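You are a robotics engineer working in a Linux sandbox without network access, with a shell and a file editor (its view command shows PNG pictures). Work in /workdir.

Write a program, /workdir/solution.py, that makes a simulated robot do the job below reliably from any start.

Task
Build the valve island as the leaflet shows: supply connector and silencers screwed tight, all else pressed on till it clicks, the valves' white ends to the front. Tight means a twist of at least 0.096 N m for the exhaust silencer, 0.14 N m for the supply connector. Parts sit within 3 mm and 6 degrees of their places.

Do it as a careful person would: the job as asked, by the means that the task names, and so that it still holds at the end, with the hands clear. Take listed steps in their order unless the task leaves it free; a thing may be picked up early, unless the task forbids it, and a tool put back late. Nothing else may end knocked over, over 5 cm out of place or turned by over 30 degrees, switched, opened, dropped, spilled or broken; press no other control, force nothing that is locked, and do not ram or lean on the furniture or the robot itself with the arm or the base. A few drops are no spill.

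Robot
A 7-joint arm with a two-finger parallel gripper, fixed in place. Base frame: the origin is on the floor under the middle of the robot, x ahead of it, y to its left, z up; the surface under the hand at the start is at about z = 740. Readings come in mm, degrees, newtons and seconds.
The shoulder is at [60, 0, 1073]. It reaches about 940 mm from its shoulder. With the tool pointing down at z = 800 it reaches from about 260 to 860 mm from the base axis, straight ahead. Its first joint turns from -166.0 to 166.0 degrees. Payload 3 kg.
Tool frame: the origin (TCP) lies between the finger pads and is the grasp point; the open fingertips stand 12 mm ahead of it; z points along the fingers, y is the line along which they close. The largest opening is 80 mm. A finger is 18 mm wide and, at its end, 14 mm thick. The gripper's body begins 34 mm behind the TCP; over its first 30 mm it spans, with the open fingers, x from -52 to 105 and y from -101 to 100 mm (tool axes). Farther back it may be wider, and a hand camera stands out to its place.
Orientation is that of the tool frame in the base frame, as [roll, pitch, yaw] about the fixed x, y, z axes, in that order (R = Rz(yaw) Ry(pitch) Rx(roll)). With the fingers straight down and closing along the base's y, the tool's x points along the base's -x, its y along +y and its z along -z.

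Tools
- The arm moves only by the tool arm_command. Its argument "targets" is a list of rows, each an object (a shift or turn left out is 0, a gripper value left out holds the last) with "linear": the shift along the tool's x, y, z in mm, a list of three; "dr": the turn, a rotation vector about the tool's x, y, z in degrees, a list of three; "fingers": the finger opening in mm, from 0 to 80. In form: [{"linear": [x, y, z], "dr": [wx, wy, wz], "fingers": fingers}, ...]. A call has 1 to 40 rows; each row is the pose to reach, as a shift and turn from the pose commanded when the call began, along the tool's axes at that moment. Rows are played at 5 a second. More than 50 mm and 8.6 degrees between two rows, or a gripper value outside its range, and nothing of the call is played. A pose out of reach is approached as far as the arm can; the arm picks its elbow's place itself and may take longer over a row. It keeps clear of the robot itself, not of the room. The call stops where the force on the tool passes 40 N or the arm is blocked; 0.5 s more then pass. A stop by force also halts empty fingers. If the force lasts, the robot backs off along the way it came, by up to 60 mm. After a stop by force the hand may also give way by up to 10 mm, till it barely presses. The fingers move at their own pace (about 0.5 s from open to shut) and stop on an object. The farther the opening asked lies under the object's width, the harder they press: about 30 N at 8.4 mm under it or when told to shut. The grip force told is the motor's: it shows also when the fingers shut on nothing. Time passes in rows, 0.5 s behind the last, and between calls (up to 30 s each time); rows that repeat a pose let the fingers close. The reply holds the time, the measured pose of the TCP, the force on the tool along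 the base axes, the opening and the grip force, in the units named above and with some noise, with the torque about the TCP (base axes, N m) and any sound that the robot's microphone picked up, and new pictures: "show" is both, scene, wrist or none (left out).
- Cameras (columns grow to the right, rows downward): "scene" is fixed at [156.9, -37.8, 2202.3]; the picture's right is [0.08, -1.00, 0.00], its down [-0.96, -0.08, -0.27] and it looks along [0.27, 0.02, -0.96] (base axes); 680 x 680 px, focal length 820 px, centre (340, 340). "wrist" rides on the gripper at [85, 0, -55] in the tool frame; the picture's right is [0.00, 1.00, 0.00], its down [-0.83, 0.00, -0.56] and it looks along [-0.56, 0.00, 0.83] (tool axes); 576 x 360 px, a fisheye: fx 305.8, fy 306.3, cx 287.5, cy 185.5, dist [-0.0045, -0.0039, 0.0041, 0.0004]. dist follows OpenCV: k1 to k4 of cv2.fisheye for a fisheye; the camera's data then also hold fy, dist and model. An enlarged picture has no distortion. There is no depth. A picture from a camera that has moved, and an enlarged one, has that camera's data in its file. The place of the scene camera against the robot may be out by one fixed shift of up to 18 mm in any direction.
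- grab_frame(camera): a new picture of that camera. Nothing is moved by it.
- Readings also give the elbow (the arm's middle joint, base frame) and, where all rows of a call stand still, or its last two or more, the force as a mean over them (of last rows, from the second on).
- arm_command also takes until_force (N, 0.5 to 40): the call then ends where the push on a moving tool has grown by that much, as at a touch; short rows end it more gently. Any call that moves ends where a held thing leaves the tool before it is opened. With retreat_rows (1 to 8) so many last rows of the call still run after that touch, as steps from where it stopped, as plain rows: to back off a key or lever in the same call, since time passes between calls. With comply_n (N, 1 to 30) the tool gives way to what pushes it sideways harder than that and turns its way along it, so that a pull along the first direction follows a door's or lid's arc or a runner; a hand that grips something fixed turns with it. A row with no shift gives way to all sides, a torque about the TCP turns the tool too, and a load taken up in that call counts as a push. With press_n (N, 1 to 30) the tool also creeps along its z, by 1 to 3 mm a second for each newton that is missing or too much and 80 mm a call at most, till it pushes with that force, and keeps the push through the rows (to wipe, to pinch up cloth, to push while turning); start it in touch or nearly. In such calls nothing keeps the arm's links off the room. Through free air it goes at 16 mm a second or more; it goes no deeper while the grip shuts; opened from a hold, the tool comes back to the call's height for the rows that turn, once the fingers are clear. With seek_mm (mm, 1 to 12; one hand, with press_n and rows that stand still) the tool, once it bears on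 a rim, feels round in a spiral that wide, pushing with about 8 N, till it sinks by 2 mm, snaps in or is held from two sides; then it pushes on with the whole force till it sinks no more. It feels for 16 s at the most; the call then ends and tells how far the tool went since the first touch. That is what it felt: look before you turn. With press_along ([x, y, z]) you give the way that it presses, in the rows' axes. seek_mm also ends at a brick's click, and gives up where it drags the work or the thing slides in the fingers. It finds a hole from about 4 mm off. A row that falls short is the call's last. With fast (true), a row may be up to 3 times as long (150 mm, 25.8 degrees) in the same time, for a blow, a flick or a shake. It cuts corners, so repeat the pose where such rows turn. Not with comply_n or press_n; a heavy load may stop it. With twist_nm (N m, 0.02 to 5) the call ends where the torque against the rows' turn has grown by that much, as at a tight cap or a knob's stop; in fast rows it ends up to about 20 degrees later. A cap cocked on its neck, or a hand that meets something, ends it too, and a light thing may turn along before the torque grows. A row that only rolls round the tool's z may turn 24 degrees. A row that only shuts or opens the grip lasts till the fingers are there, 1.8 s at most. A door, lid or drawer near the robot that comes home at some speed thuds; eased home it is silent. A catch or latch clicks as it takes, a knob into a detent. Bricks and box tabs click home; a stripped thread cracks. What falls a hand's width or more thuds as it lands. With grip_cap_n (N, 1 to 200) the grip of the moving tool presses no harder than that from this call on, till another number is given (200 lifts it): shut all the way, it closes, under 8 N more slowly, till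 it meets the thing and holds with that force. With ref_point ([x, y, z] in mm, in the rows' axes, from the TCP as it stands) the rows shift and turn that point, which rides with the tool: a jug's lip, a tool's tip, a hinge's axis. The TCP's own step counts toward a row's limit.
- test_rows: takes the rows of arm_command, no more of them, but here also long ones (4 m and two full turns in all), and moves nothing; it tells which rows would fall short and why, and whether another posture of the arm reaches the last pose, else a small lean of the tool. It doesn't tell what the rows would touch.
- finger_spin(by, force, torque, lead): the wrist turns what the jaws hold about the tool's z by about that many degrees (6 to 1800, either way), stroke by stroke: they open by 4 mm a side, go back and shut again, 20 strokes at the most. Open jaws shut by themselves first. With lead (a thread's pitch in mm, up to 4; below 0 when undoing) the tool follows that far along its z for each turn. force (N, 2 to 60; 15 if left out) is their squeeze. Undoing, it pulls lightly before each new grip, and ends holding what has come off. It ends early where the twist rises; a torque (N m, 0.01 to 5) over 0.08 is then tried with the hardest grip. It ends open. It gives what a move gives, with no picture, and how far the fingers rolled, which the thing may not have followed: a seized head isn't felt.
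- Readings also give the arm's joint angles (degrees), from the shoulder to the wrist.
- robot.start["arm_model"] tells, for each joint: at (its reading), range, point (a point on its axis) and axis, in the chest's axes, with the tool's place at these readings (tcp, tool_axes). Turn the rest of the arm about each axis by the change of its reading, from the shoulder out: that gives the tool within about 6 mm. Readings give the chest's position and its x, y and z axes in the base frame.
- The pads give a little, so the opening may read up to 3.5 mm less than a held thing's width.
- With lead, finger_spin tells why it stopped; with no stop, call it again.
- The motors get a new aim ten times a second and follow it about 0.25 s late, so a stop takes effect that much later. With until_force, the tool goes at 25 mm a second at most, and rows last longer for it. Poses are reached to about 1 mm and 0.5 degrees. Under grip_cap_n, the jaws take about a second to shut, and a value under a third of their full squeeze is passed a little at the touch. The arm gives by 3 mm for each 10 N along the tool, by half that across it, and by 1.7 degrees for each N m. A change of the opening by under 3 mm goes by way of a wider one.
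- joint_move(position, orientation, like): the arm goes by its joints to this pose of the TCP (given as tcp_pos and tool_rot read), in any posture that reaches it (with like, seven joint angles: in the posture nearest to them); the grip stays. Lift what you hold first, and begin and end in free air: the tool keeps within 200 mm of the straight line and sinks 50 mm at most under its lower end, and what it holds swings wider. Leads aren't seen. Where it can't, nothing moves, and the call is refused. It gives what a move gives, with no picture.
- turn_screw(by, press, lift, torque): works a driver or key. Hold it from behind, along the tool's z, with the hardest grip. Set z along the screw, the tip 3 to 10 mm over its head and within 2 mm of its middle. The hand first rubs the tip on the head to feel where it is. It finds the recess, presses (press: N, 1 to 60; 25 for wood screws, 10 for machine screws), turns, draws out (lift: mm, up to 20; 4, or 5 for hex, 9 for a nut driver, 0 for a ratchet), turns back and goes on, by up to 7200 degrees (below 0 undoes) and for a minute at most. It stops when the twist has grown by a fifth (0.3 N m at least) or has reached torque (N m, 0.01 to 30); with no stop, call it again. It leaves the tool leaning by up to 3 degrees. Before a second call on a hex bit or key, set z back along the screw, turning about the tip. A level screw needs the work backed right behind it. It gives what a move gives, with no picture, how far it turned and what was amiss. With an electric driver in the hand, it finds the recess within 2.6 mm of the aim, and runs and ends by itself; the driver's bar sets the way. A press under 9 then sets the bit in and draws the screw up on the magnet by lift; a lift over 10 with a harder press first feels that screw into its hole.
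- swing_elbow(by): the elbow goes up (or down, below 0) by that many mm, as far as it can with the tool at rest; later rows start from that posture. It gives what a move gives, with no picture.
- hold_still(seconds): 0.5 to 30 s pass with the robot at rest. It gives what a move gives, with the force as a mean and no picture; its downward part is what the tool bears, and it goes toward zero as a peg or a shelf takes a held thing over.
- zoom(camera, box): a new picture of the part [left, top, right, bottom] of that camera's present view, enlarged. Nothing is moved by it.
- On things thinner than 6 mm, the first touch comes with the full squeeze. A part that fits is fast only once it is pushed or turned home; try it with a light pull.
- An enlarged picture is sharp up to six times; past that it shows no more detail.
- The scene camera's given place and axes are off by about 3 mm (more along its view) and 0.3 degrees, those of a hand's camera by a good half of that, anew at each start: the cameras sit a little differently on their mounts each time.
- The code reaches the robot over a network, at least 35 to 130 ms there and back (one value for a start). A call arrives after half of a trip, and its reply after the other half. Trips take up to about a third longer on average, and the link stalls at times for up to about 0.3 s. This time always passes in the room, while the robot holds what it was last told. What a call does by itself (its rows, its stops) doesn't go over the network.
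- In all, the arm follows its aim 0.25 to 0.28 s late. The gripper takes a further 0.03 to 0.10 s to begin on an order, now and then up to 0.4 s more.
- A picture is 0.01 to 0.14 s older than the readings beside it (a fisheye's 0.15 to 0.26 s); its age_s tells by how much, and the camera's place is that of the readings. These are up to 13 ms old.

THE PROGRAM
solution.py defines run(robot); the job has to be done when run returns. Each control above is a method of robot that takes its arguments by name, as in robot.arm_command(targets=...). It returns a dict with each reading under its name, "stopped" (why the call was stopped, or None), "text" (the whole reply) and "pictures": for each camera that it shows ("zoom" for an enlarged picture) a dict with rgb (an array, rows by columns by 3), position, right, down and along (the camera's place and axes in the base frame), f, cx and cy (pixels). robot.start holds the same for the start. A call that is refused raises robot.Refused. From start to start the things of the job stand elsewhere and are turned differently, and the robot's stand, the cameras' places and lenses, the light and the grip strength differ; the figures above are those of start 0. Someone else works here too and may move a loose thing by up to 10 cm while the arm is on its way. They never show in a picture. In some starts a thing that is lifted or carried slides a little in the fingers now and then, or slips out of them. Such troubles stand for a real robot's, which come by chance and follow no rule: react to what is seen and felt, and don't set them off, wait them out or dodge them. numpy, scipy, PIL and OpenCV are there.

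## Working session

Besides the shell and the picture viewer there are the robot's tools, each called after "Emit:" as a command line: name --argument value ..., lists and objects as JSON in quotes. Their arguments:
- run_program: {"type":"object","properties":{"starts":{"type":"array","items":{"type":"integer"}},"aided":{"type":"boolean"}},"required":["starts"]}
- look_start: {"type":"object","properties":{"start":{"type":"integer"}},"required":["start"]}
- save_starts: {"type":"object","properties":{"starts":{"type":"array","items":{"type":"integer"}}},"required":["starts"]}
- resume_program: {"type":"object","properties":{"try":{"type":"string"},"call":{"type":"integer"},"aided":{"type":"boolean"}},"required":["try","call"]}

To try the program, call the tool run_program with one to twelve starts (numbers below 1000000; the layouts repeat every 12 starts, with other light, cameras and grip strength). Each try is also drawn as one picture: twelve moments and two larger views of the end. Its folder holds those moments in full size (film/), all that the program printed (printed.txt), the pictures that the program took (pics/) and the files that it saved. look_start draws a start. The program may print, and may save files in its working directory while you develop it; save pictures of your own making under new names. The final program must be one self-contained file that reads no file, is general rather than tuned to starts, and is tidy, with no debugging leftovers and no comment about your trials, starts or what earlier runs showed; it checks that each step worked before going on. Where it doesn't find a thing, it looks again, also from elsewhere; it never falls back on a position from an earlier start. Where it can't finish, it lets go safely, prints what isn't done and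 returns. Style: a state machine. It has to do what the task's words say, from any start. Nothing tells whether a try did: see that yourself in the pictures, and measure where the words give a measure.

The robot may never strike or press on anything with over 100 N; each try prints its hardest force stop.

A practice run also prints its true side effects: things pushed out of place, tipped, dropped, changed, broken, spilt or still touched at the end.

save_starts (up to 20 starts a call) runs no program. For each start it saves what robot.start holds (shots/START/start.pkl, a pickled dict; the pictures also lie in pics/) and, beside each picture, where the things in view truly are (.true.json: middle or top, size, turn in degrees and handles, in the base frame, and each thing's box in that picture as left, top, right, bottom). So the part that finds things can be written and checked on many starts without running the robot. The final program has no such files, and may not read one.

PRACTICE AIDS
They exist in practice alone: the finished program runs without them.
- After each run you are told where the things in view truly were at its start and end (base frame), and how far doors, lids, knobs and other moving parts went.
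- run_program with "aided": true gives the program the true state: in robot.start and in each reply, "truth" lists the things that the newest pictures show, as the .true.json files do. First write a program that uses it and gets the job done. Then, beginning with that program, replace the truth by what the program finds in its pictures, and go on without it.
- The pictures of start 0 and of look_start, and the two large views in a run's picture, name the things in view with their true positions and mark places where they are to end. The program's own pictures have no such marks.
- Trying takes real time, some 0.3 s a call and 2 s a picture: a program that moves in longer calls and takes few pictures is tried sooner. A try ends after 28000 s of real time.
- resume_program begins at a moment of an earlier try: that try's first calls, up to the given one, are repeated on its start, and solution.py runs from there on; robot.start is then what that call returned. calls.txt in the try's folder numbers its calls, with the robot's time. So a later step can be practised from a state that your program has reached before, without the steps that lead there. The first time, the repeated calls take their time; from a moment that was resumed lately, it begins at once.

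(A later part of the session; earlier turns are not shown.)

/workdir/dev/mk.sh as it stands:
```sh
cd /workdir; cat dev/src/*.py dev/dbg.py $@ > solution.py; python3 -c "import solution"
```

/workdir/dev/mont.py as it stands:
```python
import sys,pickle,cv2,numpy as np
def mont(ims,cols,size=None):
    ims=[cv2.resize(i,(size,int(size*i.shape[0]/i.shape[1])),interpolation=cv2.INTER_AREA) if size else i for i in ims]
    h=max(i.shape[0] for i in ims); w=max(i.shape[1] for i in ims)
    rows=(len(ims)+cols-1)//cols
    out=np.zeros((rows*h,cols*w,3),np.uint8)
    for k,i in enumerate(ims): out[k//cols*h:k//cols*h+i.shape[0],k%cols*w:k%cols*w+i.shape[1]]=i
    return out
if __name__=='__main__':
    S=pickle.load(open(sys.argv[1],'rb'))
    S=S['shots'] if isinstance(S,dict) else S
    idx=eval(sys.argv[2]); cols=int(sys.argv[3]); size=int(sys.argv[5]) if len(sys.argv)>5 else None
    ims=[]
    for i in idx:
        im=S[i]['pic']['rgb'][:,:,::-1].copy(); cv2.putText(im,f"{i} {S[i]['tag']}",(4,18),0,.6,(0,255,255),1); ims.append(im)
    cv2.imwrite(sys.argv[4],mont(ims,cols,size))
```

```bash
cd /workdir; cat dev/src/60_plan.py dev/dbg.py dev/lg.sh dev/base.py dev/h0.py
```

```text
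# ---------------------------------------------------------------- planning

ON_A_SIDE = [turn(x=90), turn(x=-90), turn(y=90), turn(y=-90)]


@dataclass
class Grip:
    cost: float
    hold: np.ndarray        # the tool in the part's frame
    width: float            # of the part between the pads
    skew: float             # by how much more it stands out, if it is taken askew
    opening: float = 0.0


@dataclass
class Plan:
    """How a part is taken and where it goes: to its seat, or to a free spot for a new grip."""
    cost: float
    grip: Grip
    goal: np.ndarray        # the part's pose at the end
    release: float
    seated: bool


def way_out(tool):
    """Upward, along the pads."""
    return pad_frame(tool)[:3, 2]


def stance(tool, width, spares, obstacles, least):
    """What it costs to stand there with the fingers open round this width, and the best opening for it."""
    span, turned = reach(tool), roll(tool)
    found = math.inf, width
    if span < REACH and abs(turned - ROLL_MIDDLE) < ROLL_SPAN:
        cost = 0.2 * max(0, span - 680) + 0.01 * abs(turned - 20) + 0.06 * angle(tool[:3, 2], -UP)
        for spare in spares:
            gap = clearance(hand(tool, width + spare), obstacles)
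            if gap >= least:
                found = min(found, (cost + max(0, 6 - min(gap, spare / 2)), width + spare))
            if gap > spare / 2 or gap < -12:
                break
    return found


def grips(thing, awkward):
    """The ways to grip a part as it lies; the awkward ones are off its middle or askew."""
    kind, upright = thing.kind, thing.tilt < 35
    up = thing.pose[2, :3]
    asides = (-4.5, 0, 4.5) if awkward else (0,)
    skews = (-26, -13, 0, 13, 26) if awkward and kind.boxy else (0,)
    places = list(itertools.product((0, 3, 6), (0,)) if upright else itertools.product((-8, -4, 0, 4), (0, 3, 6)))
    floor = thing.lowest - thing.pose[2, 3]
    for headings, width, breadth in kind.faces:
        if not kind.boxy and 35 < thing.tilt < 145:
            headings, breadth = (bearing(up), bearing(-up)), 0
        face = np.array([[u, 0, z] for u in np.linspace(-breadth, breadth, breadth + 1) for z in np.arange(*kind.flank)])
        for heading, lean in itertools.product(headings, range(-180, 180, 10)):
            attitude = turn(z=heading) @ DOWN @ turn(y=lean)
            if abs(up @ attitude[:3, 1]) > 0.45 or angle(attitude[:3, 2], -up) > (42 if upright else 62):
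                continue
            rise = unit(up - attitude[:3, 1] * (up @ attitude[:3, 1]))
            for (off, lift), aside in itertools.product(places, asides):
                height = kind.grip + off if thing.tilt < 145 else off + 8
                tips = 12 * abs(up @ attitude[:3, 2]) + 9 * abs(up @ attitude[:3, 0])
                lift += 0 if upright else max(0, floor + 1.2 + tips - height * up[2])
                hold = placed(attitude, height * UP + lift * rise + aside * np.cross(rise, attitude[:3, 1]))
                touch = moved(inv(hold) @ turn(z=heading), face)[:, ::2]
                touch = touch[(abs(touch[:, 0]) <= 8.5) & (touch[:, 1] >= -7.5) & (touch[:, 1] <= 11.5)]
                extent = norm(np.ptp(touch, axis=0)) if len(touch) else 0
                cost = 0.3 * abs(off) + 0.5 * max(0, 14 - extent) + 0.03 * abs(lean) + 0.4 * abs(aside)
                for skew in skews if extent >= 7 else ():
                    if not skew or width < 30:
                        slope = math.radians(abs(skew))
                        wider = width / math.cos(slope) + (18 + 2 * abs(aside)) * math.tan(slope) - width
                        about = shift(*kind.centre) @ turn(*up * skew) @ shift(*-kind.centre)
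                        yield Grip(cost + 0.3 * abs(skew), about @ hold, width, wider)


def seatings(room, thing, seat, picks):
    """The plans that bring the part straight to its seat. What is screwed must be held on the tool's axis."""
    kind, around = thing.kind, room.obstacles(seat[:3, 3], thing)
    fit = [grip for grip in picks if not grip.skew and angle(grip.hold[:3, 2], -UP) < (1 if kind.twist else 31)
           and not (kind.twist and norm(grip.hold[:2, 3]) > 0.5) and thing.tilt < 35]
    for grip in fit[:80]:
        spins = range(0, 360, kind.symmetry) if kind.boxy else np.arange(-90, 91, 30) - split(grip.hold)[1]
        for goal in (seat @ turn(z=spin) for spin in spins):
            strain, release = stance(goal @ grip.hold, grip.width, (12, 8, 5.5, 1.7), around, 0.5)
            yield Plan(grip.cost + strain + 0.1 * angle(grip.hold[:3, 2], -UP), grip, goal, release, True)


def rightings(room, thing):
    """The grips of a lying part in which it can be stood on the table."""
    return [grip for grip in grips(thing, False) if abs(grip.hold[2, 1]) < 0.1 and angle(grip.hold[:3, 2], -UP) < 62
            and clearance(hand(shift(z=room.table) @ grip.hold, 60), [room.top]) > 1.5]


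def relays(room, thing, picks, rests):
    """The plans that set the part down on a free spot, in one of these attitudes; if lying, so that it can be righted."""
    spots = room.free_spots(thing)[:2]
    for rest in rests:
        rest = shift(z=-Thing(thing.kind, rest).lowest) @ rest
        fit = [grip for grip in picks if abs((rest @ grip.hold)[2, 1]) < 0.1 and angle((rest @ grip.hold)[:3, 2], -UP) < 62
               and clearance(hand(shift(z=room.table) @ rest @ grip.hold, 60), [room.top]) > 1.5]
        lying = rest[2, 2] < 0.5
        onward = rightings(room, Thing(thing.kind, rest)) if fit and lying else []
        for spot, yaw in itertools.product(spots if fit else (), range(-180, 180, 30)):
            around, goal = room.obstacles(spot, thing), placed(room.manifold, spot) @ turn(z=yaw) @ rest
            later = min([40 * lying] + [stance(goal @ grip.hold, grip.width, (16,), around, 1.5)[0] for grip in onward])
            for grip in fit[:40]:
                strain, release = stance(goal @ grip.hold, grip.width + grip.skew, (16,), around, 1.5)
                yield Plan(grip.cost + strain + later + 0.01 * abs(yaw) * thing.kind.boxy, grip, goal, release, False)


def cheapest(options, count, limit=math.inf):
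    return sorted((option for option in options if option.cost < limit), key=lambda option: option.cost)[:count]


def plans(room, thing, seat):
    """Ways to get the part on, the best first: to its seat if it can be, else upright to a free spot, else there at all."""
    around = room.obstacles(thing.centre, thing)
    for awkward in (False, True):
        picks = list(grips(thing, awkward))
        for grip in picks:
            strain, grip.opening = stance(thing.pose @ grip.hold, grip.width + grip.skew, (16, 11, 7), around, 1.5)
            grip.cost += strain
        picks = cheapest(picks, 1000)
        yield from cheapest(seatings(room, thing, seat, picks), 12, 30)
        yield from cheapest(relays(room, thing, picks, [turn()]), 40)
    if thing.tilt > 35:
        yield from cheapest(relays(room, thing, picks, ON_A_SIDE), 40)


def aimed(point, heading, slope, distance, off=0.0):
    """The tool's pose that sets the camera so far from the point, looking down on it at this angle from the plumb.

    The point then lies by off degrees toward the top of the picture."""
    tool = tool_at((0, 0, 0), heading, 34.2 - slope - off)
    ray = moved(turn(z=heading) @ turn(y=-slope), -UP)
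    return placed(tool, point - distance * ray - (tool @ MOUNT)[:3, 3])


def viewpoints(room, thing, distance=195.0):
    """Two poses from which the hand camera sees the part well, from different sides."""
    point = thing.centre
    around = room.obstacles(point, thing)
    marks = [point + UP * rise for rise in (-6, 4, 12)]
    options = []
    for heading, (slope, off) in itertools.product(range(-90, 121, 30), ((12, 12), (24, 10), (36, 0), (50, -5))):
        tool = aimed(point, bearing(point - SHOULDER) + heading, slope, distance, off)
        if reach(tool) < REACH - 5 and clearance(hand(tool, 80), around) > 20:
            eye = (tool @ MOUNT)[:3, 3]
            hidden = np.mean([any(box.crossed(mark, eye) for box in around[1:]) for mark in marks])
            options.append((10 * hidden + abs(heading) / 60 + abs(slope - 26) / 12, tool, eye))
    pairs = [(a[0] + b[0] + 0.3 * max(0, 24 - angle(a[2] - point, b[2] - point)), a[1], b[1])
             for a, b in itertools.combinations(options, 2)]
    if not pairs:
        return viewpoints(room, thing, distance + 40) if distance < 350 else []
    return min(pairs, key=lambda pair: pair[0])[1:]


def route(room, start, end, opening, held=None):
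    """Stops on a clear way: up, across and down, drawn in toward the robot where the leaflet asks for it."""
    obstacles = room.obstacles()
    found = None
    for cruise, back in ((115, 0), (150, 0), (115, 60), (150, 60), (150, 130), (200, 130), (260, 180)):
        first, last = (shift(*way_out(pose) * max(0, room.table + cruise - pose[2, 3])) @ pose for pose in (start, end))
        stops = [first] + [drawn_in(pose, back) if back and reach(pose) > 480 else pose for pose in (first, last)] + [last]
        while max(map(reach, stops)) > REACH + 4:
            stops = [drawn_in(pose, 5) if reach(pose) > REACH + 4 else pose for pose in stops]
        poses = [pose for a, b in zip(stops, stops[1:]) for pose in between(a, b, 30, 10)]
        gap = min(clearance(hand(pose, opening) + ([bounds(Thing(held.kind, pose @ held.pose))] if held else []), obstacles)
                  for pose in poses)
        if found is None or gap > found[0] + 1:
            found = gap, stops + [end]
        if gap > 10:
            break
    return found[1]


# ================= development logging
import pickle, time
_S = dict(shots=[], t=0.0, truth=None, state='', job=None)
def _f(a, n=1): return np.round(np.asarray(a, float), n).tolist()
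def _log(*a): print(f"{_S['t']:6.0f}", *a)
def _true(kind, point):
    c = [t for t in (_S['truth'] or []) if t['name'] == kind.name]
    return min(c, key=lambda t: norm(np.array(t['centre']) - point)) if c else None
def _err(th):
    t = _true(th.kind, th.centre)
    if not t: return ''
    sy = th.kind.symmetry
    dy = (bearing(th.pose[:3, 0]) - t['yaw'] - 90 + sy / 2) % sy - sy / 2 if th.kind.boxy else 0
    return f"err{_f(th.centre - t['centre'])} dyaw {dy:.1f} tilt {th.tilt:.1f}/{t['tilt']}"
class _Robot:
    def __init__(s, r): s._r = r; s.start = r.start; s.Refused = r.Refused
    def __getattr__(s, n):
        f = getattr(s._r, n)
        def g(**k):
            rep = f(**k); _S['t'] = rep.get('time_s', _S['t']); j = _S['job']
            if n == 'zoom':
                _S['truth'] = rep.get('truth'); p = dict(rep['pictures']['zoom']); p['rgb'] = cv2.imencode('.png', p['rgb'])[1]
                _S['shots'].append(dict(tag=_S['state'], pic=p, tool=j.arm.pose.copy(), gap=j.arm.gap, truth=rep.get('truth'), t=_S['t'], mount=j.mount,
                    kind=j.step and j.step.kind.name, held=j.held and j.held.pose, thing=j.thing and j.thing.pose, hold=j.plan and j.plan.grip.hold, M=j.room and j.room.manifold, table=j.table_colour))
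            elif n == 'test_rows':
                if 'would fall short' in rep: _log('   short:', rep['would fall short'][:90])
            elif rep.get('stopped') or rep.get('heard') or n == 'finger_spin' or 'seek_mm' in k or 'press_n' in k or n == 'joint_move':
                _log('   >', n[:4], {a: b for a, b in k.items() if a not in ('targets', 'press_along')}, '|', (rep.get('stopped') or '')[:110], '|', rep.get('heard', ''), '| p', rep['tcp_pos'], 'F', rep['wrist_force'], 'T', rep['torque'], 'gap', rep['finger_gap'], rep.get('fingers rolled', ''))
            return rep
        return g
def _wrap(name, after=None, state=True):
    f = getattr(Job, name)
    def g(j, *a, **k):
        if state: _S['state'] = name
        c = time.process_time(); r = f(j, *a, **k)
        extra = after(j, r, *a) if after else ''
        if extra is not None: _log(name, '->', getattr(r, '__name__', r if isinstance(r, bool) else ''), f'({time.process_time() - c:.1f}s #{len(_S["shots"])})', extra)
        return r
    g.__name__ = name
    setattr(Job, name, g)
def _inM(j, p): return _f(moved(inv(j.room.manifold), p))
def _off(j):
    e = inv(j.plan.goal) @ j.arm.pose @ j.held.pose; M = j.room.manifold[:3, :3].T @ j.plan.goal[:3, :3]
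    return f"off {_f(M @ e[:3, 3], 2)} rot {_f(M @ rotvec(e))} F {_f(j.arm.force)} gap {j.arm.gap}"
def _heldtxt(j, th):
    return f"held c{_f(th.centre, 2)} r{_f(rotvec(th.pose @ j.plan.grip.hold))} s{th.score:.2f}"
for _n in ('find_manifold', 'survey', 'search', 'pick', 'carry', 'press', 'screw', 'set_down', 'let_go', 'recover', 'unscrew', 'feel_top', 'inspect'): _wrap(_n)
_wrap('calibrate', lambda j, r: f"M {_f(j.room.manifold[:3, 3], 2)} {bearing(j.room.manifold[:3, 0]):.2f} mount {_f((inv(MOUNT) @ j.mount)[:3, 3], 2)}")
_wrap('take_stock', lambda j, r: ' '.join(f"{t.kind.name[:4]}{t.score:.2f}" for t in j.room.loose) + f" n={len(j.room.loose)}")
_wrap('next_step', lambda j, r: j.step and f"=== {j.step.kind.name} {j.step.place} try {j.step.tries} J{_f(j.arm.joints, 0)}")
_wrap('confirm', lambda j, r: f"done {j.step.done} {_err(j.step.thing)}")
_wrap('examine', lambda j, r: f"{_inM(j, j.thing.centre)} tilt {j.thing.tilt:.0f} s{j.thing.score:.2f} {_err(j.thing)} loose {len(j.room.loose)}")
def _plan(j, r):
    p = j.plan
    if r.__name__ != 'pick': return ''
    a, b = j.thing.pose @ p.grip.hold, p.goal @ p.grip.hold
    return f"cost {p.cost:.1f} seated {p.seated} w {p.grip.width} open {p.grip.opening} rel {p.release} at {_f(p.grip.hold[:3, 3])} lean {angle(p.grip.hold[:3, 2], -UP):.0f} roll {roll(a):.0f}/{roll(b):.0f} reach {reach(a):.0f}/{reach(b):.0f}"
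_wrap('choose_grip', _plan)
def _slide(j):
    t = _true(j.held.kind, j.in_hand.centre)
    return f"true-in-tool {_f(moved(inv(j.arm.pose), t['centre']))} tilt {t['tilt']}" if t else ''
def _fh(j, r):
    _S['h0'] = r; h = j.held; j.held = r; t = _slide(j); j.held = h
    return f"{_heldtxt(j, r)} {t} gap {j.arm.gap}"
_wrap('feel_hold', _fh, False)
_wrap('check_hold', lambda j, r: f"{'same' if j.held is _S['h0'] else 'SLID'} {_heldtxt(j, j.held)} {_slide(j)} ownTilt {j.in_hand.tilt:.0f} gap {j.arm.gap}", False)
for _n in ('line_up', 'sink', 'feel_in'): _wrap(_n, lambda j, r, *a: _off(j), False)
def run(robot):
    t0 = time.time(); j = Job(_Robot(robot)); _S['job'] = j
    try: j.run()
    finally:
        pickle.dump(_S['shots'], open('shots.pkl', 'wb'))
        print('\n' * 3 + ' ' * 1400); print('real', round(time.time() - t0), 'sim', round(_S['t']), 'done', sum(s.done for s in j.steps), 'tries', [s.tries for s in j.steps])
# usage: lg.sh run from to
awk -v a=$2 -v b=$3 '$1+0>=a && $1+0<=b' runs/$1/printed.txt | grep -v '^ *$' | sed 's/stopped in row/row/; s/the force on the tool changed by as much as was aske*d*/touch/; s/, /,/g; s/  */ /g; s/ -> /->/' | uniq -f1 | cut -c1-${4:-230}
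import glob,pickle,os,sys,time
for f in sorted(glob.glob('/workdir/dev/src/*.py')):
    exec(compile(open(f).read(),f,'exec'))
sys.path.insert(0,'/workdir/dev')
from mont import mont
TRUE_M={0:(586,-10,0),1:(586,40,0),2:(492,478,45),3:(527.5,442.7,45),4:(586,-10,0),5:(586,-60,0),6:(456.7,442.7,45),7:(527.5,442.7,45),8:(492,407.4,45),9:(562.8,407.4,45),10:(492,478,45),11:(421.3,478,45)}
def trueM(s):
    x,y,a=TRUE_M[s%12]; return shift(x,y,770)@turn(z=a)
def load(s,run='008'):
    return pickle.load(open(f'/workdir/runs/{run}_start{s}/shots.pkl','rb'))
CAL=pickle.load(open('/workdir/dev/cal.pkl','rb'))
def views(s):
    D=load(s); mount,M=CAL[s]
    return [View(x['pic'],x['tool'],x['gap'],mount) for x in D['shots']],M,D
def tpose(t):
    return shift(*t['centre'])@turn(z=t['yaw']+90)@shift(z=-t['size'][2]/2)
def draw(im,v,kind,pose,k=1,off=(0,0),col=(0,255,255)):
    eye=moved(inv(pose),v.eye)
    for sd in kind.pieces:
        e=sd.edges; f=((eye-e[:,:1])*e[:,2:]).sum(2)>0
        p=e[f[:,0]!=f[:,1],0]
        for o in kind.pieces:
            if o is not sd: p=p[~o.hides(p,eye)]
        for q in (v.project(moved(pose,p))+0.5-off)*k-0.5:
            cv2.circle(im,tuple(np.round(q).astype(int)),1 if k>2 else 0,col,-1)
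def crop(v,P,r=32,size=400):
    c=v.project(P); h=int(r*v.focus/v.depth(P)); off=np.round(c).astype(int)-h
    A=cv2.copyMakeBorder(v.rgb,600,600,600,600,cv2.BORDER_CONSTANT)
    im=A[off[1]+600:off[1]+600+2*h,off[0]+600:off[0]+600+2*h,::-1]
    k=size/(2*h)
    return cv2.resize(im,(size,size),interpolation=cv2.INTER_CUBIC),k,off
exec(open('/workdir/dev/base.py').read())
KN={k.name:k for k in KINDS}
_C={}
def shots(run):
    if run not in _C: _C[run]=pickle.load(open(f'/workdir/runs/{run}/shots.pkl','rb'))
    return _C[run]
def sview(x):
    p=dict(x['pic']); p['rgb']=cv2.imdecode(p['rgb'],cv2.IMREAD_COLOR)
    v=View(p,x['tool'],x['gap'],x['mount'])
    return v.develop(x['table']) if x['table'] is not None else v
```

```bash
cd /workdir; sh dev/mk.sh
```

```text
(no output)
```

Emit:
run_program --starts '[48,49,50,51,52,53,54,55,56,57,58,59]' --aided true

```text
start 48: the program ran to its end; ended at 1216 s after 539 calls; force stops 0; side effects: none; picture: runs/014_start48/film.png
truly, at the start (base frame, mm): double valve middle [569.0, 340.0, 764.0], turned -90.0 degrees; single valve middle [569.0, 382.0, 761.0], turned 90.0 degrees; blanking cover middle [635.0, 501.0, 749.0], turned -101.0 degrees; single valve middle [569.0, 256.0, 761.0], turned -90.0 degrees; double valve middle [569.0, 298.0, 764.0], turned 90.0 degrees; solenoid coil middle [790.0, 355.0, 757.0], turned -60.0 degrees; hose fitting middle [735.0, -387.0, 755.0], turned 63.0 degrees; solenoid coil middle [514.0, 96.0, 757.0], turned 28.0 degrees; hose fitting middle [706.0, -323.0, 755.0], turned -131.0 degrees; solenoid coil middle [477.0, 160.0, 757.0], turned -6.0 degrees; hose fitting middle [736.0, -263.0, 755.0], turned -33.0 degrees; solenoid coil middle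 [484.0, -84.0, 757.0], turned -1.0 degrees; hose fitting middle [686.0, -31.0, 755.0], turned 142.0 degrees; exhaust silencer middle [555.0, -221.0, 771.0], turned -70.0 degrees; exhaust silencer middle [576.0, -277.0, 771.0], turned -70.0 degrees; supply connector middle [611.0, -486.0, 760.0], turned -3.0 degrees
truly, at the end (base frame, mm): double valve middle [586.0, -78.0, 789.0], turned -90.0 degrees; single valve middle [586.0, -44.0, 786.0], turned -90.0 degrees; blanking cover middle [586.0, -10.0, 779.0], turned -91.0 degrees; single valve middle [586.0, 24.0, 786.0], turned -90.0 degrees; double valve middle [586.0, 58.0, 789.0], turned -90.0 degrees; solenoid coil middle [626.0, -44.0, 787.0], turned -90.0 degrees; hose fitting middle [545.0, -78.0, 776.0], turned 78.0 degrees; solenoid coil middle [512.0, 34.0, 749.0], turned -107.0 degrees; hose fitting middle [545.0, -44.0, 776.0], turned -129.0 degrees; solenoid coil middle [626.0, 58.0, 787.0], turned -90.0 degrees; hose fitting middle [545.0, 24.0, 776.0], turned -33.0 degrees; solenoid coil middle [626.0, 24.0, 787.0], turned -90.0 degrees; hose fitting middle [545.0, 58.0, 776.0], turned 142.0 degrees; exhaust silencer middle [616.0, -132.0, 784.0], turned -53.0 degrees; exhaust silencer middle [558.0, -132.0, 784.0], turned 149.0 degrees; supply connector middle [586.0, 112.0, 780.0], turned 65.0 degrees
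l 15/9 reach 668/382
  1195 feel_hold ->  (0.1s #139) held c[1.61, -0.02, 9.67] r[0.0, 0.2, -0.0] s1.00 true-in-tool [1.8, -0.2, 9.4] tilt 0 gap 13.3
  1197 pick -> carry (0.2s #139) 
  1201 check_hold -> True (0.3s #140) same held c[1.61, -0.02, 9.67] r[0.0, 0.2, -0.0] s1.00 true-in-tool [1.7, -0.3, 10.2] tilt 0 ownTilt 0 gap 13.3
  1201 carry -> press (0.3s #140) 
  1206 line_up -> True (0.0s #140) off [-0.57, 0.05, 11.9] rot [-0.1, -0.1, 0.1] F [-0.4, -0.3, -0.5] gap 13.3
  1210    > arm_ {'until_force': 12} | stopped in row 15: the force on the tool changed by as much as was asked; the commanded pose now lies on the r | snap | p [545.2, -78.1, 785.4] F [0.7, -0.3, 0.1] T [0.03, -0.02, 0.04] gap 13.3 
  1210 sink ->  (0.0s #140) off [0.19, 0.19, -0.2] rot [-0.0, -0.0, -0.3] F [0.7, -0.3, 0.1] gap 13.3
  1213 press -> confirm (0.0s #140) 
  1214 confirm -> next_step (0.1s #141) done True err[0.1, -0.3, -0.2] dyaw 0.0 tilt 0.0/0
  1216 inspect ->  (0.1s #142) 
Not done: solenoid coil on station 5



                                                                                                                                                                                                                                                                                                                                                                                                                                                                                                                                                                                                                                                                                                                                                                                                                                                                                                                                                                                                                                                                                                                                                                                                                                                                                                                                                                                                                                        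                
real 1647 sim 1216 done 15 tries [2, 1, 1, 2, 2, 1, 2, 1, 4, 2, 1, 12, 1, 1, 1, 1]

start 49: the program ran to its end; ended at 1096 s after 508 calls; force stops 0; side effects: none; picture: runs/014_start49/film.png
truly, at the start (base frame, mm): double valve middle [608.0, 427.0, 764.0], turned -89.0 degrees; single valve middle [589.0, 484.0, 763.0], turned 148.0 degrees; blanking cover middle [457.0, 296.0, 749.0], turned 47.0 degrees; single valve middle [621.0, 310.0, 761.0], turned -98.0 degrees; double valve middle [609.0, 385.0, 764.0], turned 91.0 degrees; solenoid coil middle [715.0, 169.0, 757.0], turned 63.0 degrees; hose fitting middle [501.0, -111.0, 755.0], turned 112.0 degrees; solenoid coil middle [347.0, 58.0, 757.0], turned -118.0 degrees; hose fitting middle [498.0, 47.0, 755.0], turned -146.0 degrees; solenoid coil middle [327.0, 291.0, 757.0], turned 36.0 degrees; hose fitting middle [512.0, -176.0, 755.0], turned 109.0 degrees; solenoid coil middle [705.0, 84.0, 757.0], turned -127.0 degrees; hose fitting middle [602.0, -397.0, 755.0], turned -48.0 degrees; exhaust silencer middle [598.0, -120.0, 767.0], turned 142.0 degrees; exhaust silencer middle [613.0, -248.0, 771.0], turned -90.0 degrees; supply connector middle [613.0, -308.0, 768.0], turned -90.0 degrees
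truly, at the end (base frame, mm): double valve middle [586.0, -28.0, 789.0], turned -90.0 degrees; single valve middle [586.0, 6.0, 786.0], turned -90.0 degrees; blanking cover middle [586.0, 40.0, 779.0], turned -90.0 degrees; single valve middle [586.0, 74.0, 786.0], turned -90.0 degrees; double valve middle [586.0, 108.0, 789.0], turned -90.0 degrees; solenoid coil middle [626.0, 74.0, 787.0], turned 90.0 degrees; hose fitting middle [545.0, 74.0, 776.0], turned 110.0 degrees; solenoid coil middle [626.0, 6.0, 787.0], turned -90.0 degrees; hose fitting middle [545.0, 108.0, 776.0], turned -161.0 degrees; solenoid coil middle [626.0, -28.0, 787.0], turned -90.0 degrees; hose fitting middle [545.0, 6.0, 776.0], turned 110.0 degrees; solenoid coil middle [626.0, 108.0, 787.0], turned -90.0 degrees; hose fitting middle [545.0, -28.0, 776.0], turned -33.0 degrees; exhaust silencer middle [616.0, -82.0, 784.0], turned -97.0 degrees; exhaust silencer middle [558.0, -82.0, 784.0], turned -81.0 degrees; supply connector middle [586.0, 162.0, 780.0], turned -57.0 degrees
an 0 roll 21/3 reach 592/406
  1075 feel_hold ->  (0.1s #113) held c[-1.09, -0.0, 9.98] r[-0.0, -0.2, 0.0] s1.00 true-in-tool [-0.5, -0.2, 10.4] tilt 0 gap 13.0
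  1076 pick -> carry (0.2s #113) 
  1080 check_hold -> True (0.2s #114) same held c[-1.09, -0.0, 9.98] r[-0.0, -0.2, 0.0] s1.00 true-in-tool [-0.1, -0.8, 10.0] tilt 0 ownTilt 0 gap 13.0
  1080 carry -> press (0.3s #114) 
  1086 line_up -> True (0.0s #114) off [0.09, -0.08, 12.11] rot [0.0, 0.5, -0.3] F [0.0, -0.8, -0.6] gap 13.0
  1090    > arm_ {'until_force': 12} | stopped in row 15: the force on the tool changed by as much as was asked; the commanded pose now lies on the r | snap | p [544.7, -28.1, 785.6] F [-0.3, 0.7, 0.8] T [0.04, 0.03, 0.0] gap 13.0 
  1090 sink ->  (0.0s #114) off [0.75, -0.02, -0.28] rot [-0.1, -0.1, 0.1] F [-0.3, 0.7, 0.8] gap 13.0
  1093 press -> confirm (0.0s #114) 
  1094 confirm -> next_step (0.1s #115) done True err[0.0, -0.1, -0.1] dyaw 0.0 tilt 0.0/0
  1096 inspect ->  (0.1s #116) 
The valve island is built.



                                                                                                                                                                                                                                                                                                                                                                                                                                                                                                                                                                                                                                                                                                                                                                                                                                                                                                                                                                                                                                                                                                                                                                                                                                                                                                                                                                                                                                                        
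real 1363 sim 1096 done 16 tries [1, 2, 1, 2, 2, 2, 2, 2, 2, 2, 2, 2, 1, 1, 1, 1]

start 50: the program ran to its end; ended at 1224 s after 551 calls; force stops 0; side effects: none; picture: runs/014_start50/film.png
truly, at the start (base frame, mm): double valve middle [226.0, 767.0, 764.0], turned 168.0 degrees; single valve middle [60.0, 772.0, 756.0], turned -81.0 degrees; blanking cover middle [387.0, 633.0, 749.0], turned -35.0 degrees; single valve middle [301.0, 680.0, 761.0], turned -47.0 degrees; double valve middle [273.0, 711.0, 764.0], turned 133.0 degrees; solenoid coil middle [149.0, 704.0, 757.0], turned 133.0 degrees; hose fitting middle [572.0, 211.0, 755.0], turned 98.0 degrees; solenoid coil middle [218.0, 608.0, 757.0], turned -55.0 degrees; hose fitting middle [785.0, 339.0, 755.0], turned -100.0 degrees; solenoid coil middle [510.0, 578.0, 757.0], turned -28.0 degrees; hose fitting middle [668.0, 435.0, 755.0], turned -164.0 degrees; solenoid coil middle [414.0, 364.0, 757.0], turned 142.0 degrees; hose fitting middle [849.0, 257.0, 755.0], turned 56.0 degrees; exhaust silencer middle [672.0, 336.0, 771.0], turned -45.0 degrees; exhaust silencer middle [715.0, 293.0, 771.0], turned -45.0 degrees; supply connector middle [757.0, 251.0, 768.0], turned -45.0 degrees
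truly, at the end (base frame, mm): double valve middle [540.0, 430.0, 789.0], turned -45.0 degrees; single valve middle [516.0, 454.0, 786.0], turned -46.0 degrees; blanking cover middle [492.0, 478.0, 779.0], turned -45.0 degrees; single valve middle [468.0, 502.0, 786.0], turned -45.0 degrees; double valve middle [444.0, 526.0, 789.0], turned -45.0 degrees; solenoid coil middle [569.0, 458.0, 787.0], turned 135.0 degrees; hose fitting middle [511.0, 401.0, 776.0], turned 100.0 degrees; solenoid coil middle [544.0, 482.0, 787.0], turned -45.0 degrees; hose fitting middle [439.0, 473.0, 776.0], turned -84.0 degrees; solenoid coil middle [472.0, 554.0, 787.0], turned -45.0 degrees; hose fitting middle [415.0, 497.0, 776.0], turned -163.0 degrees; solenoid coil middle [496.0, 530.0, 787.0], turned 135.0 degrees; hose fitting middle [487.0, 425.0, 776.0], turned 86.0 degrees; exhaust silencer middle [600.0, 413.0, 784.0], turned -38.0 degrees; exhaust silencer middle [559.0, 372.0, 784.0], turned -42.0 degrees; supply connector middle [406.0, 564.0, 780.0], turned -155.0 degrees
as asked; the commanded pose now lies on the r |  | p [540.5, 429.7, 820.4] F [-0.9, 0.3, 1.0] T [0.0, 0.02, -0.02] gap 0.1 
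  1202 feel_top -> next_step (0.0s #130) 
  1202 next_step -> feel_top (0.0s #130) === hose fitting station 4 try 2 J[-1.0, 46.0, 48.0, 103.0, -43.0, 51.0, -68.0]
  1212    > arm_ {'until_force': 12} | stopped in row 10: the force on the tool changed by as much as was asked; the commanded pose now lies on the r | snap | p [487.7, 425.3, 803.4] F [0.6, -1.4, 0.9] T [-0.03, 0.0, -0.02] gap 0.1 
  1213 feel_top -> next_step (0.1s #130) 
  1213 next_step -> feel_top (0.0s #130) === hose fitting station 5 try 8 J[12.0, 34.0, 33.0, 115.0, -29.0, 39.0, 19.0]
  1220    > arm_ {'until_force': 12} | stopped in row 10: the force on the tool changed by as much as was asked; the commanded pose now lies on the r |  | p [511.0, 401.5, 803.4] F [-0.9, -0.3, 0.2] T [-0.01, -0.01, 0.0] gap 0.1 
  1222 feel_top -> next_step (0.0s #130) 
  1224 inspect ->  (0.1s #131) 
The valve island is built.



                                                                                                                                                                                                                                                                                                                                                                                                                                                                                                                                                                                                                                                                                                                                                                                                                                                                                                                                                                                                                                                                                                                                                                                                                                                                                                                                                                                                                                                        
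real 1512 sim 1224 done 16 tries [1, 1, 1, 2, 2, 3, 2, 3, 2, 2, 2, 2, 1, 1, 2, 8]

start 51: the program ran to its end; ended at 1113 s after 534 calls; force stops 0; side effects: none; picture: runs/014_start51/film.png
truly, at the start (base frame, mm): double valve middle [249.0, 706.0, 764.0], turned -45.0 degrees; single valve middle [208.0, 746.0, 761.0], turned 135.0 degrees; blanking cover middle [289.0, 483.0, 749.0], turned 145.0 degrees; single valve middle [308.0, 647.0, 761.0], turned -45.0 degrees; double valve middle [279.0, 677.0, 764.0], turned 135.0 degrees; solenoid coil middle [604.0, 608.0, 757.0], turned 34.0 degrees; hose fitting middle [639.0, 182.0, 755.0], turned 75.0 degrees; solenoid coil middle [532.0, 651.0, 757.0], turned -174.0 degrees; hose fitting middle [770.0, 333.0, 755.0], turned -156.0 degrees; solenoid coil middle [355.0, 334.0, 757.0], turned -61.0 degrees; hose fitting middle [434.0, 373.0, 755.0], turned 31.0 degrees; solenoid coil middle [464.0, 627.0, 757.0], turned 24.0 degrees; hose fitting middle [775.0, 58.0, 755.0], turned -59.0 degrees; exhaust silencer middle [708.0, 301.0, 771.0], turned -45.0 degrees; exhaust silencer middle [750.0, 258.0, 771.0], turned -45.0 degrees; supply connector middle [793.0, 216.0, 768.0], turned -45.0 degrees
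truly, at the end (base frame, mm): double valve middle [576.0, 395.0, 789.0], turned -45.0 degrees; single valve middle [552.0, 419.0, 786.0], turned -45.0 degrees; blanking cover middle [528.0, 443.0, 779.0], turned -45.0 degrees; single valve middle [503.0, 467.0, 786.0], turned -45.0 degrees; double valve middle [479.0, 491.0, 789.0], turned -45.0 degrees; solenoid coil middle [532.0, 495.0, 787.0], turned -45.0 degrees; hose fitting middle [450.0, 462.0, 776.0], turned 76.0 degrees; solenoid coil middle [580.0, 447.0, 787.0], turned 135.0 degrees; hose fitting middle [474.0, 438.0, 776.0], turned -156.0 degrees; solenoid coil middle [604.0, 423.0, 787.0], turned -45.0 degrees; hose fitting middle [547.0, 366.0, 776.0], turned 13.0 degrees; solenoid coil middle [508.0, 519.0, 787.0], turned -45.0 degrees; hose fitting middle [523.0, 390.0, 776.0], turned -43.0 degrees; exhaust silencer middle [635.0, 378.0, 784.0], turned -37.0 degrees; exhaust silencer middle [594.0, 337.0, 784.0], turned -41.0 degrees; supply connector middle [441.0, 529.0, 780.0], turned -10.0 degrees
  1096 carry -> press (0.2s #124) 
  1101 line_up -> True (0.0s #124) off [-0.54, -0.29, 11.17] rot [0.1, 0.4, -0.0] F [-1.1, 0.0, -0.2] gap 13.3
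  1103    > arm_ {'until_force': 12} | stopped in row 8: the force on the tool changed by as much as was asked; the commanded pose now lies on the ro |  | p [547.7, 366.9, 794.9] F [0.3, -0.2, -0.7] T [-0.05, 0.01, -0.01] gap 13.3 
  1103 sink ->  (0.0s #124) off [-0.08, 0.4, 9.56] rot [0.4, -0.0, 0.1] F [0.3, -0.2, -0.7] gap 13.3
  1106    > arm_ {'press_n': 18, 'seek_mm': 3} | stopped in row 2: it sank and bears again, or is held from two sides; the commanded pose is now the measured o | snap | p [547.5, 366.4, 786.2] F [-0.4, 0.8, 0.6] T [0.0, -0.03, 0.01] gap 13.3 
  1106 feel_in ->  (0.0s #124) off [-0.36, 0.15, 0.84] rot [0.3, -0.5, 0.1] F [-1.9, -2.2, 8.2] gap 13.3
  1109 press -> confirm (0.0s #124) 
  1111 confirm -> next_step (0.1s #125) done True err[-0.4, -0.5, 0.0] dyaw 0.0 tilt 0.0/0
  1112 inspect ->  (0.1s #126) 
The valve island is built.



                                                                                                                                                                                                                                                                                                                                                                                                                                                                                                                                                                                                                                                                                                                                                                                                                                                                                                                                                                                                                                                                                                                                                                                                                                                                                                                                                                                                                                                        
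real 1403 sim 1112 done 16 tries [1, 1, 1, 2, 2, 2, 2, 2, 2, 3, 2, 2, 1, 1, 1, 4]

start 52: the program ran to its end; ended at 1066 s after 508 calls; force stops 0; side effects: none; picture: runs/014_start52/film.png
truly, at the start (base frame, mm): double valve middle [569.0, 340.0, 764.0], turned -90.0 degrees; single valve middle [569.0, 382.0, 761.0], turned 90.0 degrees; blanking cover middle [498.0, 209.0, 749.0], turned 27.0 degrees; single valve middle [562.0, 208.0, 763.0], turned -16.0 degrees; double valve middle [562.0, 274.0, 764.0], turned 73.0 degrees; solenoid coil middle [377.0, 33.0, 757.0], turned -55.0 degrees; hose fitting middle [675.0, -232.0, 755.0], turned -179.0 degrees; solenoid coil middle [432.0, 307.0, 757.0], turned 60.0 degrees; hose fitting middle [675.0, -98.0, 755.0], turned -179.0 degrees; solenoid coil middle [756.0, 159.0, 757.0], turned 131.0 degrees; hose fitting middle [453.0, 14.0, 755.0], turned -56.0 degrees; solenoid coil middle [695.0, 358.0, 757.0], turned -105.0 degrees; hose fitting middle [386.0, -174.0, 755.0], turned -88.0 degrees; exhaust silencer middle [613.0, -238.0, 771.0], turned -90.0 degrees; exhaust silencer middle [613.0, -298.0, 771.0], turned -90.0 degrees; supply connector middle [735.0, -399.0, 760.0], turned -43.0 degrees
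truly, at the end (base frame, mm): double valve middle [586.0, -78.0, 789.0], turned -90.0 degrees; single valve middle [586.0, -44.0, 786.0], turned -90.0 degrees; blanking cover middle [586.0, -10.0, 779.0], turned -90.0 degrees; single valve middle [586.0, 24.0, 786.0], turned -90.0 degrees; double valve middle [586.0, 58.0, 789.0], turned -90.0 degrees; solenoid coil middle [626.0, 24.0, 787.0], turned -90.0 degrees; hose fitting middle [545.0, -78.0, 776.0], turned -175.0 degrees; solenoid coil middle [626.0, -44.0, 787.0], turned 90.0 degrees; hose fitting middle [545.0, 24.0, 776.0], turned 179.0 degrees; solenoid coil middle [626.0, 58.0, 787.0], turned 90.0 degrees; hose fitting middle [545.0, 58.0, 776.0], turned -83.0 degrees; solenoid coil middle [626.0, -78.0, 787.0], turned -89.0 degrees; hose fitting middle [545.0, -44.0, 776.0], turned -73.0 degrees; exhaust silencer middle [616.0, -132.0, 784.0], turned -87.0 degrees; exhaust silencer middle [558.0, -132.0, 784.0], turned -71.0 degrees; supply connector middle [586.0, 112.0, 780.0], turned 140.0 degrees
049 carry -> press (0.2s #114) 
  1054 line_up -> True (0.0s #114) off [0.2, 0.97, 12.75] rot [-0.1, -0.2, 0.0] F [0.2, -0.6, 0.3] gap 12.9
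  1056    > arm_ {'until_force': 12} | stopped in row 6: the force on the tool changed by as much as was asked; the commanded pose now lies on the ro |  | p [545.1, -78.0, 795.0] F [-0.5, -0.2, 1.4] T [-0.01, 0.02, -0.01] gap 12.9 
  1056 sink ->  (0.0s #114) off [-0.15, 0.12, 10.25] rot [-0.0, -0.1, 0.0] F [-0.5, -0.2, 1.4] gap 12.9
  1058    > arm_ {'press_n': 18, 'seek_mm': 3} | stopped in row 2: it sank and bears again, or is held from two sides; the commanded pose is now the measured o | snap | p [544.0, -77.9, 786.7] F [-1.2, -0.5, -0.8] T [0.03, -0.04, -0.01] gap 12.9 
  1058 feel_in ->  (0.0s #114) off [-1.2, 0.22, 1.95] rot [-0.0, -0.2, 0.0] F [-3.6, 0.0, 8.8] gap 12.9
  1063 press -> confirm (0.0s #114) 
  1064 confirm -> next_step (0.1s #115) done True err[0.2, -0.1, -0.2] dyaw 0.0 tilt 0.0/0
  1066 inspect ->  (0.1s #116) 
The valve island is built.



                                                                                                                                                                                                                                                                                                                                                                                                                                                                                                                                                                                                                                                                                                                                                                                                                                                                                                                                                                                                                                                                                                                                                                                                                                                                                                                                                                                                                                                        
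real 1419 sim 1066 done 16 tries [1, 1, 1, 2, 2, 2, 2, 2, 3, 2, 2, 2, 1, 1, 1, 1]

start 53: the program ran to its end; ended at 1045 s after 494 calls; force stops 0; side effects: none; picture: runs/014_start53/film.png
truly, at the start (base frame, mm): double valve middle [569.0, 290.0, 764.0], turned -90.0 degrees; single valve middle [571.0, 391.0, 756.0], turned 77.0 degrees; blanking cover middle [750.0, 244.0, 749.0], turned -137.0 degrees; single valve middle [569.0, 206.0, 761.0], turned -90.0 degrees; double valve middle [586.0, 251.0, 764.0], turned -108.0 degrees; solenoid coil middle [465.0, 256.0, 757.0], turned -120.0 degrees; hose fitting middle [526.0, -500.0, 755.0], turned 176.0 degrees; solenoid coil middle [482.0, -11.0, 757.0], turned 3.0 degrees; hose fitting middle [456.0, -85.0, 755.0], turned 166.0 degrees; solenoid coil middle [697.0, 88.0, 757.0], turned -90.0 degrees; hose fitting middle [771.0, -305.0, 755.0], turned -150.0 degrees; solenoid coil middle [599.0, 157.0, 762.0], turned -89.0 degrees; hose fitting middle [704.0, -384.0, 755.0], turned 33.0 degrees; exhaust silencer middle [617.0, -297.0, 771.0], turned -94.0 degrees; exhaust silencer middle [612.0, -357.0, 771.0], turned -94.0 degrees; supply connector middle [608.0, -416.0, 768.0], turned -94.0 degrees
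truly, at the end (base frame, mm): double valve middle [586.0, -128.0, 789.0], turned -90.0 degrees; single valve middle [586.0, -94.0, 786.0], turned -90.0 degrees; blanking cover middle [586.0, -60.0, 779.0], turned -90.0 degrees; single valve middle [586.0, -26.0, 786.0], turned -90.0 degrees; double valve middle [586.0, 8.0, 789.0], turned -90.0 degrees; solenoid coil middle [626.0, -128.0, 787.0], turned -90.0 degrees; hose fitting middle [545.0, -128.0, 776.0], turned -154.0 degrees; solenoid coil middle [626.0, -26.0, 787.0], turned -90.0 degrees; hose fitting middle [545.0, 8.0, 776.0], turned 165.0 degrees; solenoid coil middle [626.0, 8.0, 787.0], turned -90.0 degrees; hose fitting middle [545.0, -26.0, 776.0], turned -149.0 degrees; solenoid coil middle [626.0, -94.0, 787.0], turned -90.0 degrees; hose fitting middle [545.0, -94.0, 776.0], turned 46.0 degrees; exhaust silencer middle [616.0, -182.0, 784.0], turned -80.0 degrees; exhaust silencer middle [558.0, -182.0, 784.0], turned -70.0 degrees; supply connector middle [586.0, 62.0, 780.0], turned 8.0 degrees
 roll 17/15 reach 604/421
  1024 feel_hold ->  (0.1s #108) held c[-0.44, -0.0, 9.38] r[-0.0, -0.4, -0.0] s1.00 true-in-tool [0.1, -0.7, 9.0] tilt 0 gap 13.0
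  1025 pick -> carry (0.2s #108) 
  1029 check_hold -> True (0.2s #109) same held c[-0.44, -0.0, 9.38] r[-0.0, -0.4, -0.0] s1.00 true-in-tool [-0.2, -0.1, 9.6] tilt 0 ownTilt 0 gap 13.0
  1029 carry -> press (0.2s #109) 
  1035 line_up -> True (0.0s #109) off [-0.52, 0.73, 11.92] rot [-0.2, -0.2, 0.2] F [-0.1, 0.2, -0.2] gap 13.0
  1039    > arm_ {'until_force': 12} | stopped in row 15: the force on the tool changed by as much as was asked; the commanded pose now lies on the r | snap | p [544.9, -128.0, 785.1] F [-0.1, 0.4, 2.2] T [-0.06, -0.04, -0.01] gap 13.0 
  1039 sink ->  (0.0s #109) off [0.45, -0.04, -0.18] rot [0.1, 0.1, 0.2] F [-0.1, 0.4, 2.2] gap 13.0
  1042 press -> confirm (0.0s #109) 
  1043 confirm -> next_step (0.1s #110) done True err[-0.2, 0.1, -0.1] dyaw 0.0 tilt 0.0/0
  1045 inspect ->  (0.1s #111) 
The valve island is built.



                                                                                                                                                                                                                                                                                                                                                                                                                                                                                                                                                                                                                                                                                                                                                                                                                                                                                                                                                                                                                                                                                                                                                                                                                                                                                                                                                                                                                                                        
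real 1324 sim 1045 done 16 tries [1, 1, 1, 2, 2, 2, 2, 2, 2, 2, 2, 2, 1, 1, 1, 1]

start 54: the program ran to its end; ended at 1201 s after 534 calls; force stops 0; side effects: none; picture: runs/014_start54/film.png
truly, at the start (base frame, mm): double valve middle [197.0, 678.0, 764.0], turned -45.0 degrees; single valve middle [117.0, 783.0, 756.0], turned 26.0 degrees; blanking cover middle [104.0, 516.0, 749.0], turned -146.0 degrees; single valve middle [257.0, 619.0, 761.0], turned -45.0 degrees; double valve middle [227.0, 648.0, 764.0], turned 135.0 degrees; solenoid coil middle [323.0, 441.0, 757.0], turned 149.0 degrees; hose fitting middle [664.0, 454.0, 755.0], turned 17.0 degrees; solenoid coil middle [543.0, 557.0, 757.0], turned -69.0 degrees; hose fitting middle [372.0, 380.0, 755.0], turned 149.0 degrees; solenoid coil middle [255.0, 489.0, 757.0], turned 45.0 degrees; hose fitting middle [531.0, 51.0, 755.0], turned -66.0 degrees; solenoid coil middle [502.0, 615.0, 757.0], turned 86.0 degrees; hose fitting middle [506.0, 298.0, 755.0], turned -174.0 degrees; exhaust silencer middle [641.0, 317.0, 771.0], turned -42.0 degrees; exhaust silencer middle [686.0, 277.0, 771.0], turned -42.0 degrees; supply connector middle [791.0, 108.0, 760.0], turned 33.0 degrees
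truly, at the end (base frame, mm): double valve middle [505.0, 395.0, 789.0], turned -45.0 degrees; single valve middle [481.0, 419.0, 786.0], turned -45.0 degrees; blanking cover middle [457.0, 443.0, 779.0], turned -45.0 degrees; single valve middle [433.0, 467.0, 786.0], turned -45.0 degrees; double valve middle [409.0, 491.0, 789.0], turned -45.0 degrees; solenoid coil middle [509.0, 447.0, 787.0], turned 135.0 degrees; hose fitting middle [452.0, 390.0, 776.0], turned 4.0 degrees; solenoid coil middle [437.0, 519.0, 787.0], turned -44.0 degrees; hose fitting middle [380.0, 462.0, 776.0], turned 120.0 degrees; solenoid coil middle [533.0, 423.0, 787.0], turned -45.0 degrees; hose fitting middle [476.0, 366.0, 776.0], turned -53.0 degrees; solenoid coil middle [461.0, 495.0, 787.0], turned 135.0 degrees; hose fitting middle [404.0, 438.0, 776.0], turned 171.0 degrees; exhaust silencer middle [564.0, 378.0, 784.0], turned -41.0 degrees; exhaust silencer middle [523.0, 337.0, 784.0], turned 169.0 degrees; supply connector middle [371.0, 529.0, 780.0], turned 110.0 degrees
lean 0 roll 25/4 reach 399/473
  1180 feel_hold ->  (0.1s #113) held c[0.64, -0.01, 10.54] r[0.0, -0.0, -0.0] s1.00 true-in-tool [0.8, 0.2, 10.8] tilt 0 gap 13.0
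  1182 pick -> carry (0.2s #113) 
  1186 check_hold -> True (0.3s #114) same held c[0.64, -0.01, 10.54] r[0.0, -0.0, -0.0] s1.00 true-in-tool [0.9, 0.1, 11.4] tilt 1 ownTilt 1 gap 13.0
  1186 carry -> press (0.3s #114) 
  1192 line_up -> True (0.0s #114) off [-0.65, 0.04, 11.77] rot [-0.2, 0.2, 0.0] F [-0.2, -0.1, 0.0] gap 13.0
  1195    > arm_ {'until_force': 12} | stopped in row 15: the force on the tool changed by as much as was asked; the commanded pose now lies on the r | snap | p [476.4, 366.2, 786.8] F [-1.0, -0.6, 0.4] T [0.1, -0.06, 0.0] gap 13.0 
  1195 sink ->  (0.0s #114) off [-0.15, 0.16, 0.46] rot [-0.1, 0.2, 0.0] F [-1.0, -0.6, 0.4] gap 13.0
  1198 press -> confirm (0.0s #114) 
  1199 confirm -> next_step (0.1s #115) done True err[0.1, -0.4, -0.2] dyaw 0.0 tilt 0.0/0
  1201 inspect ->  (0.1s #116) 
The valve island is built.



                                                                                                                                                                                                                                                                                                                                                                                                                                                                                                                                                                                                                                                                                                                                                                                                                                                                                                                                                                                                                                                                                                                                                                                                                                                                                                                                                                                                                                                        
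real 1565 sim 1201 done 16 tries [1, 1, 1, 3, 3, 2, 3, 2, 2, 3, 2, 2, 2, 2, 1, 1]

start 55: the program ran to its end; ended at 1404 s after 687 calls; force stops 1, the hardest at 40 N; side effects: none; picture: runs/014_start55/film.png
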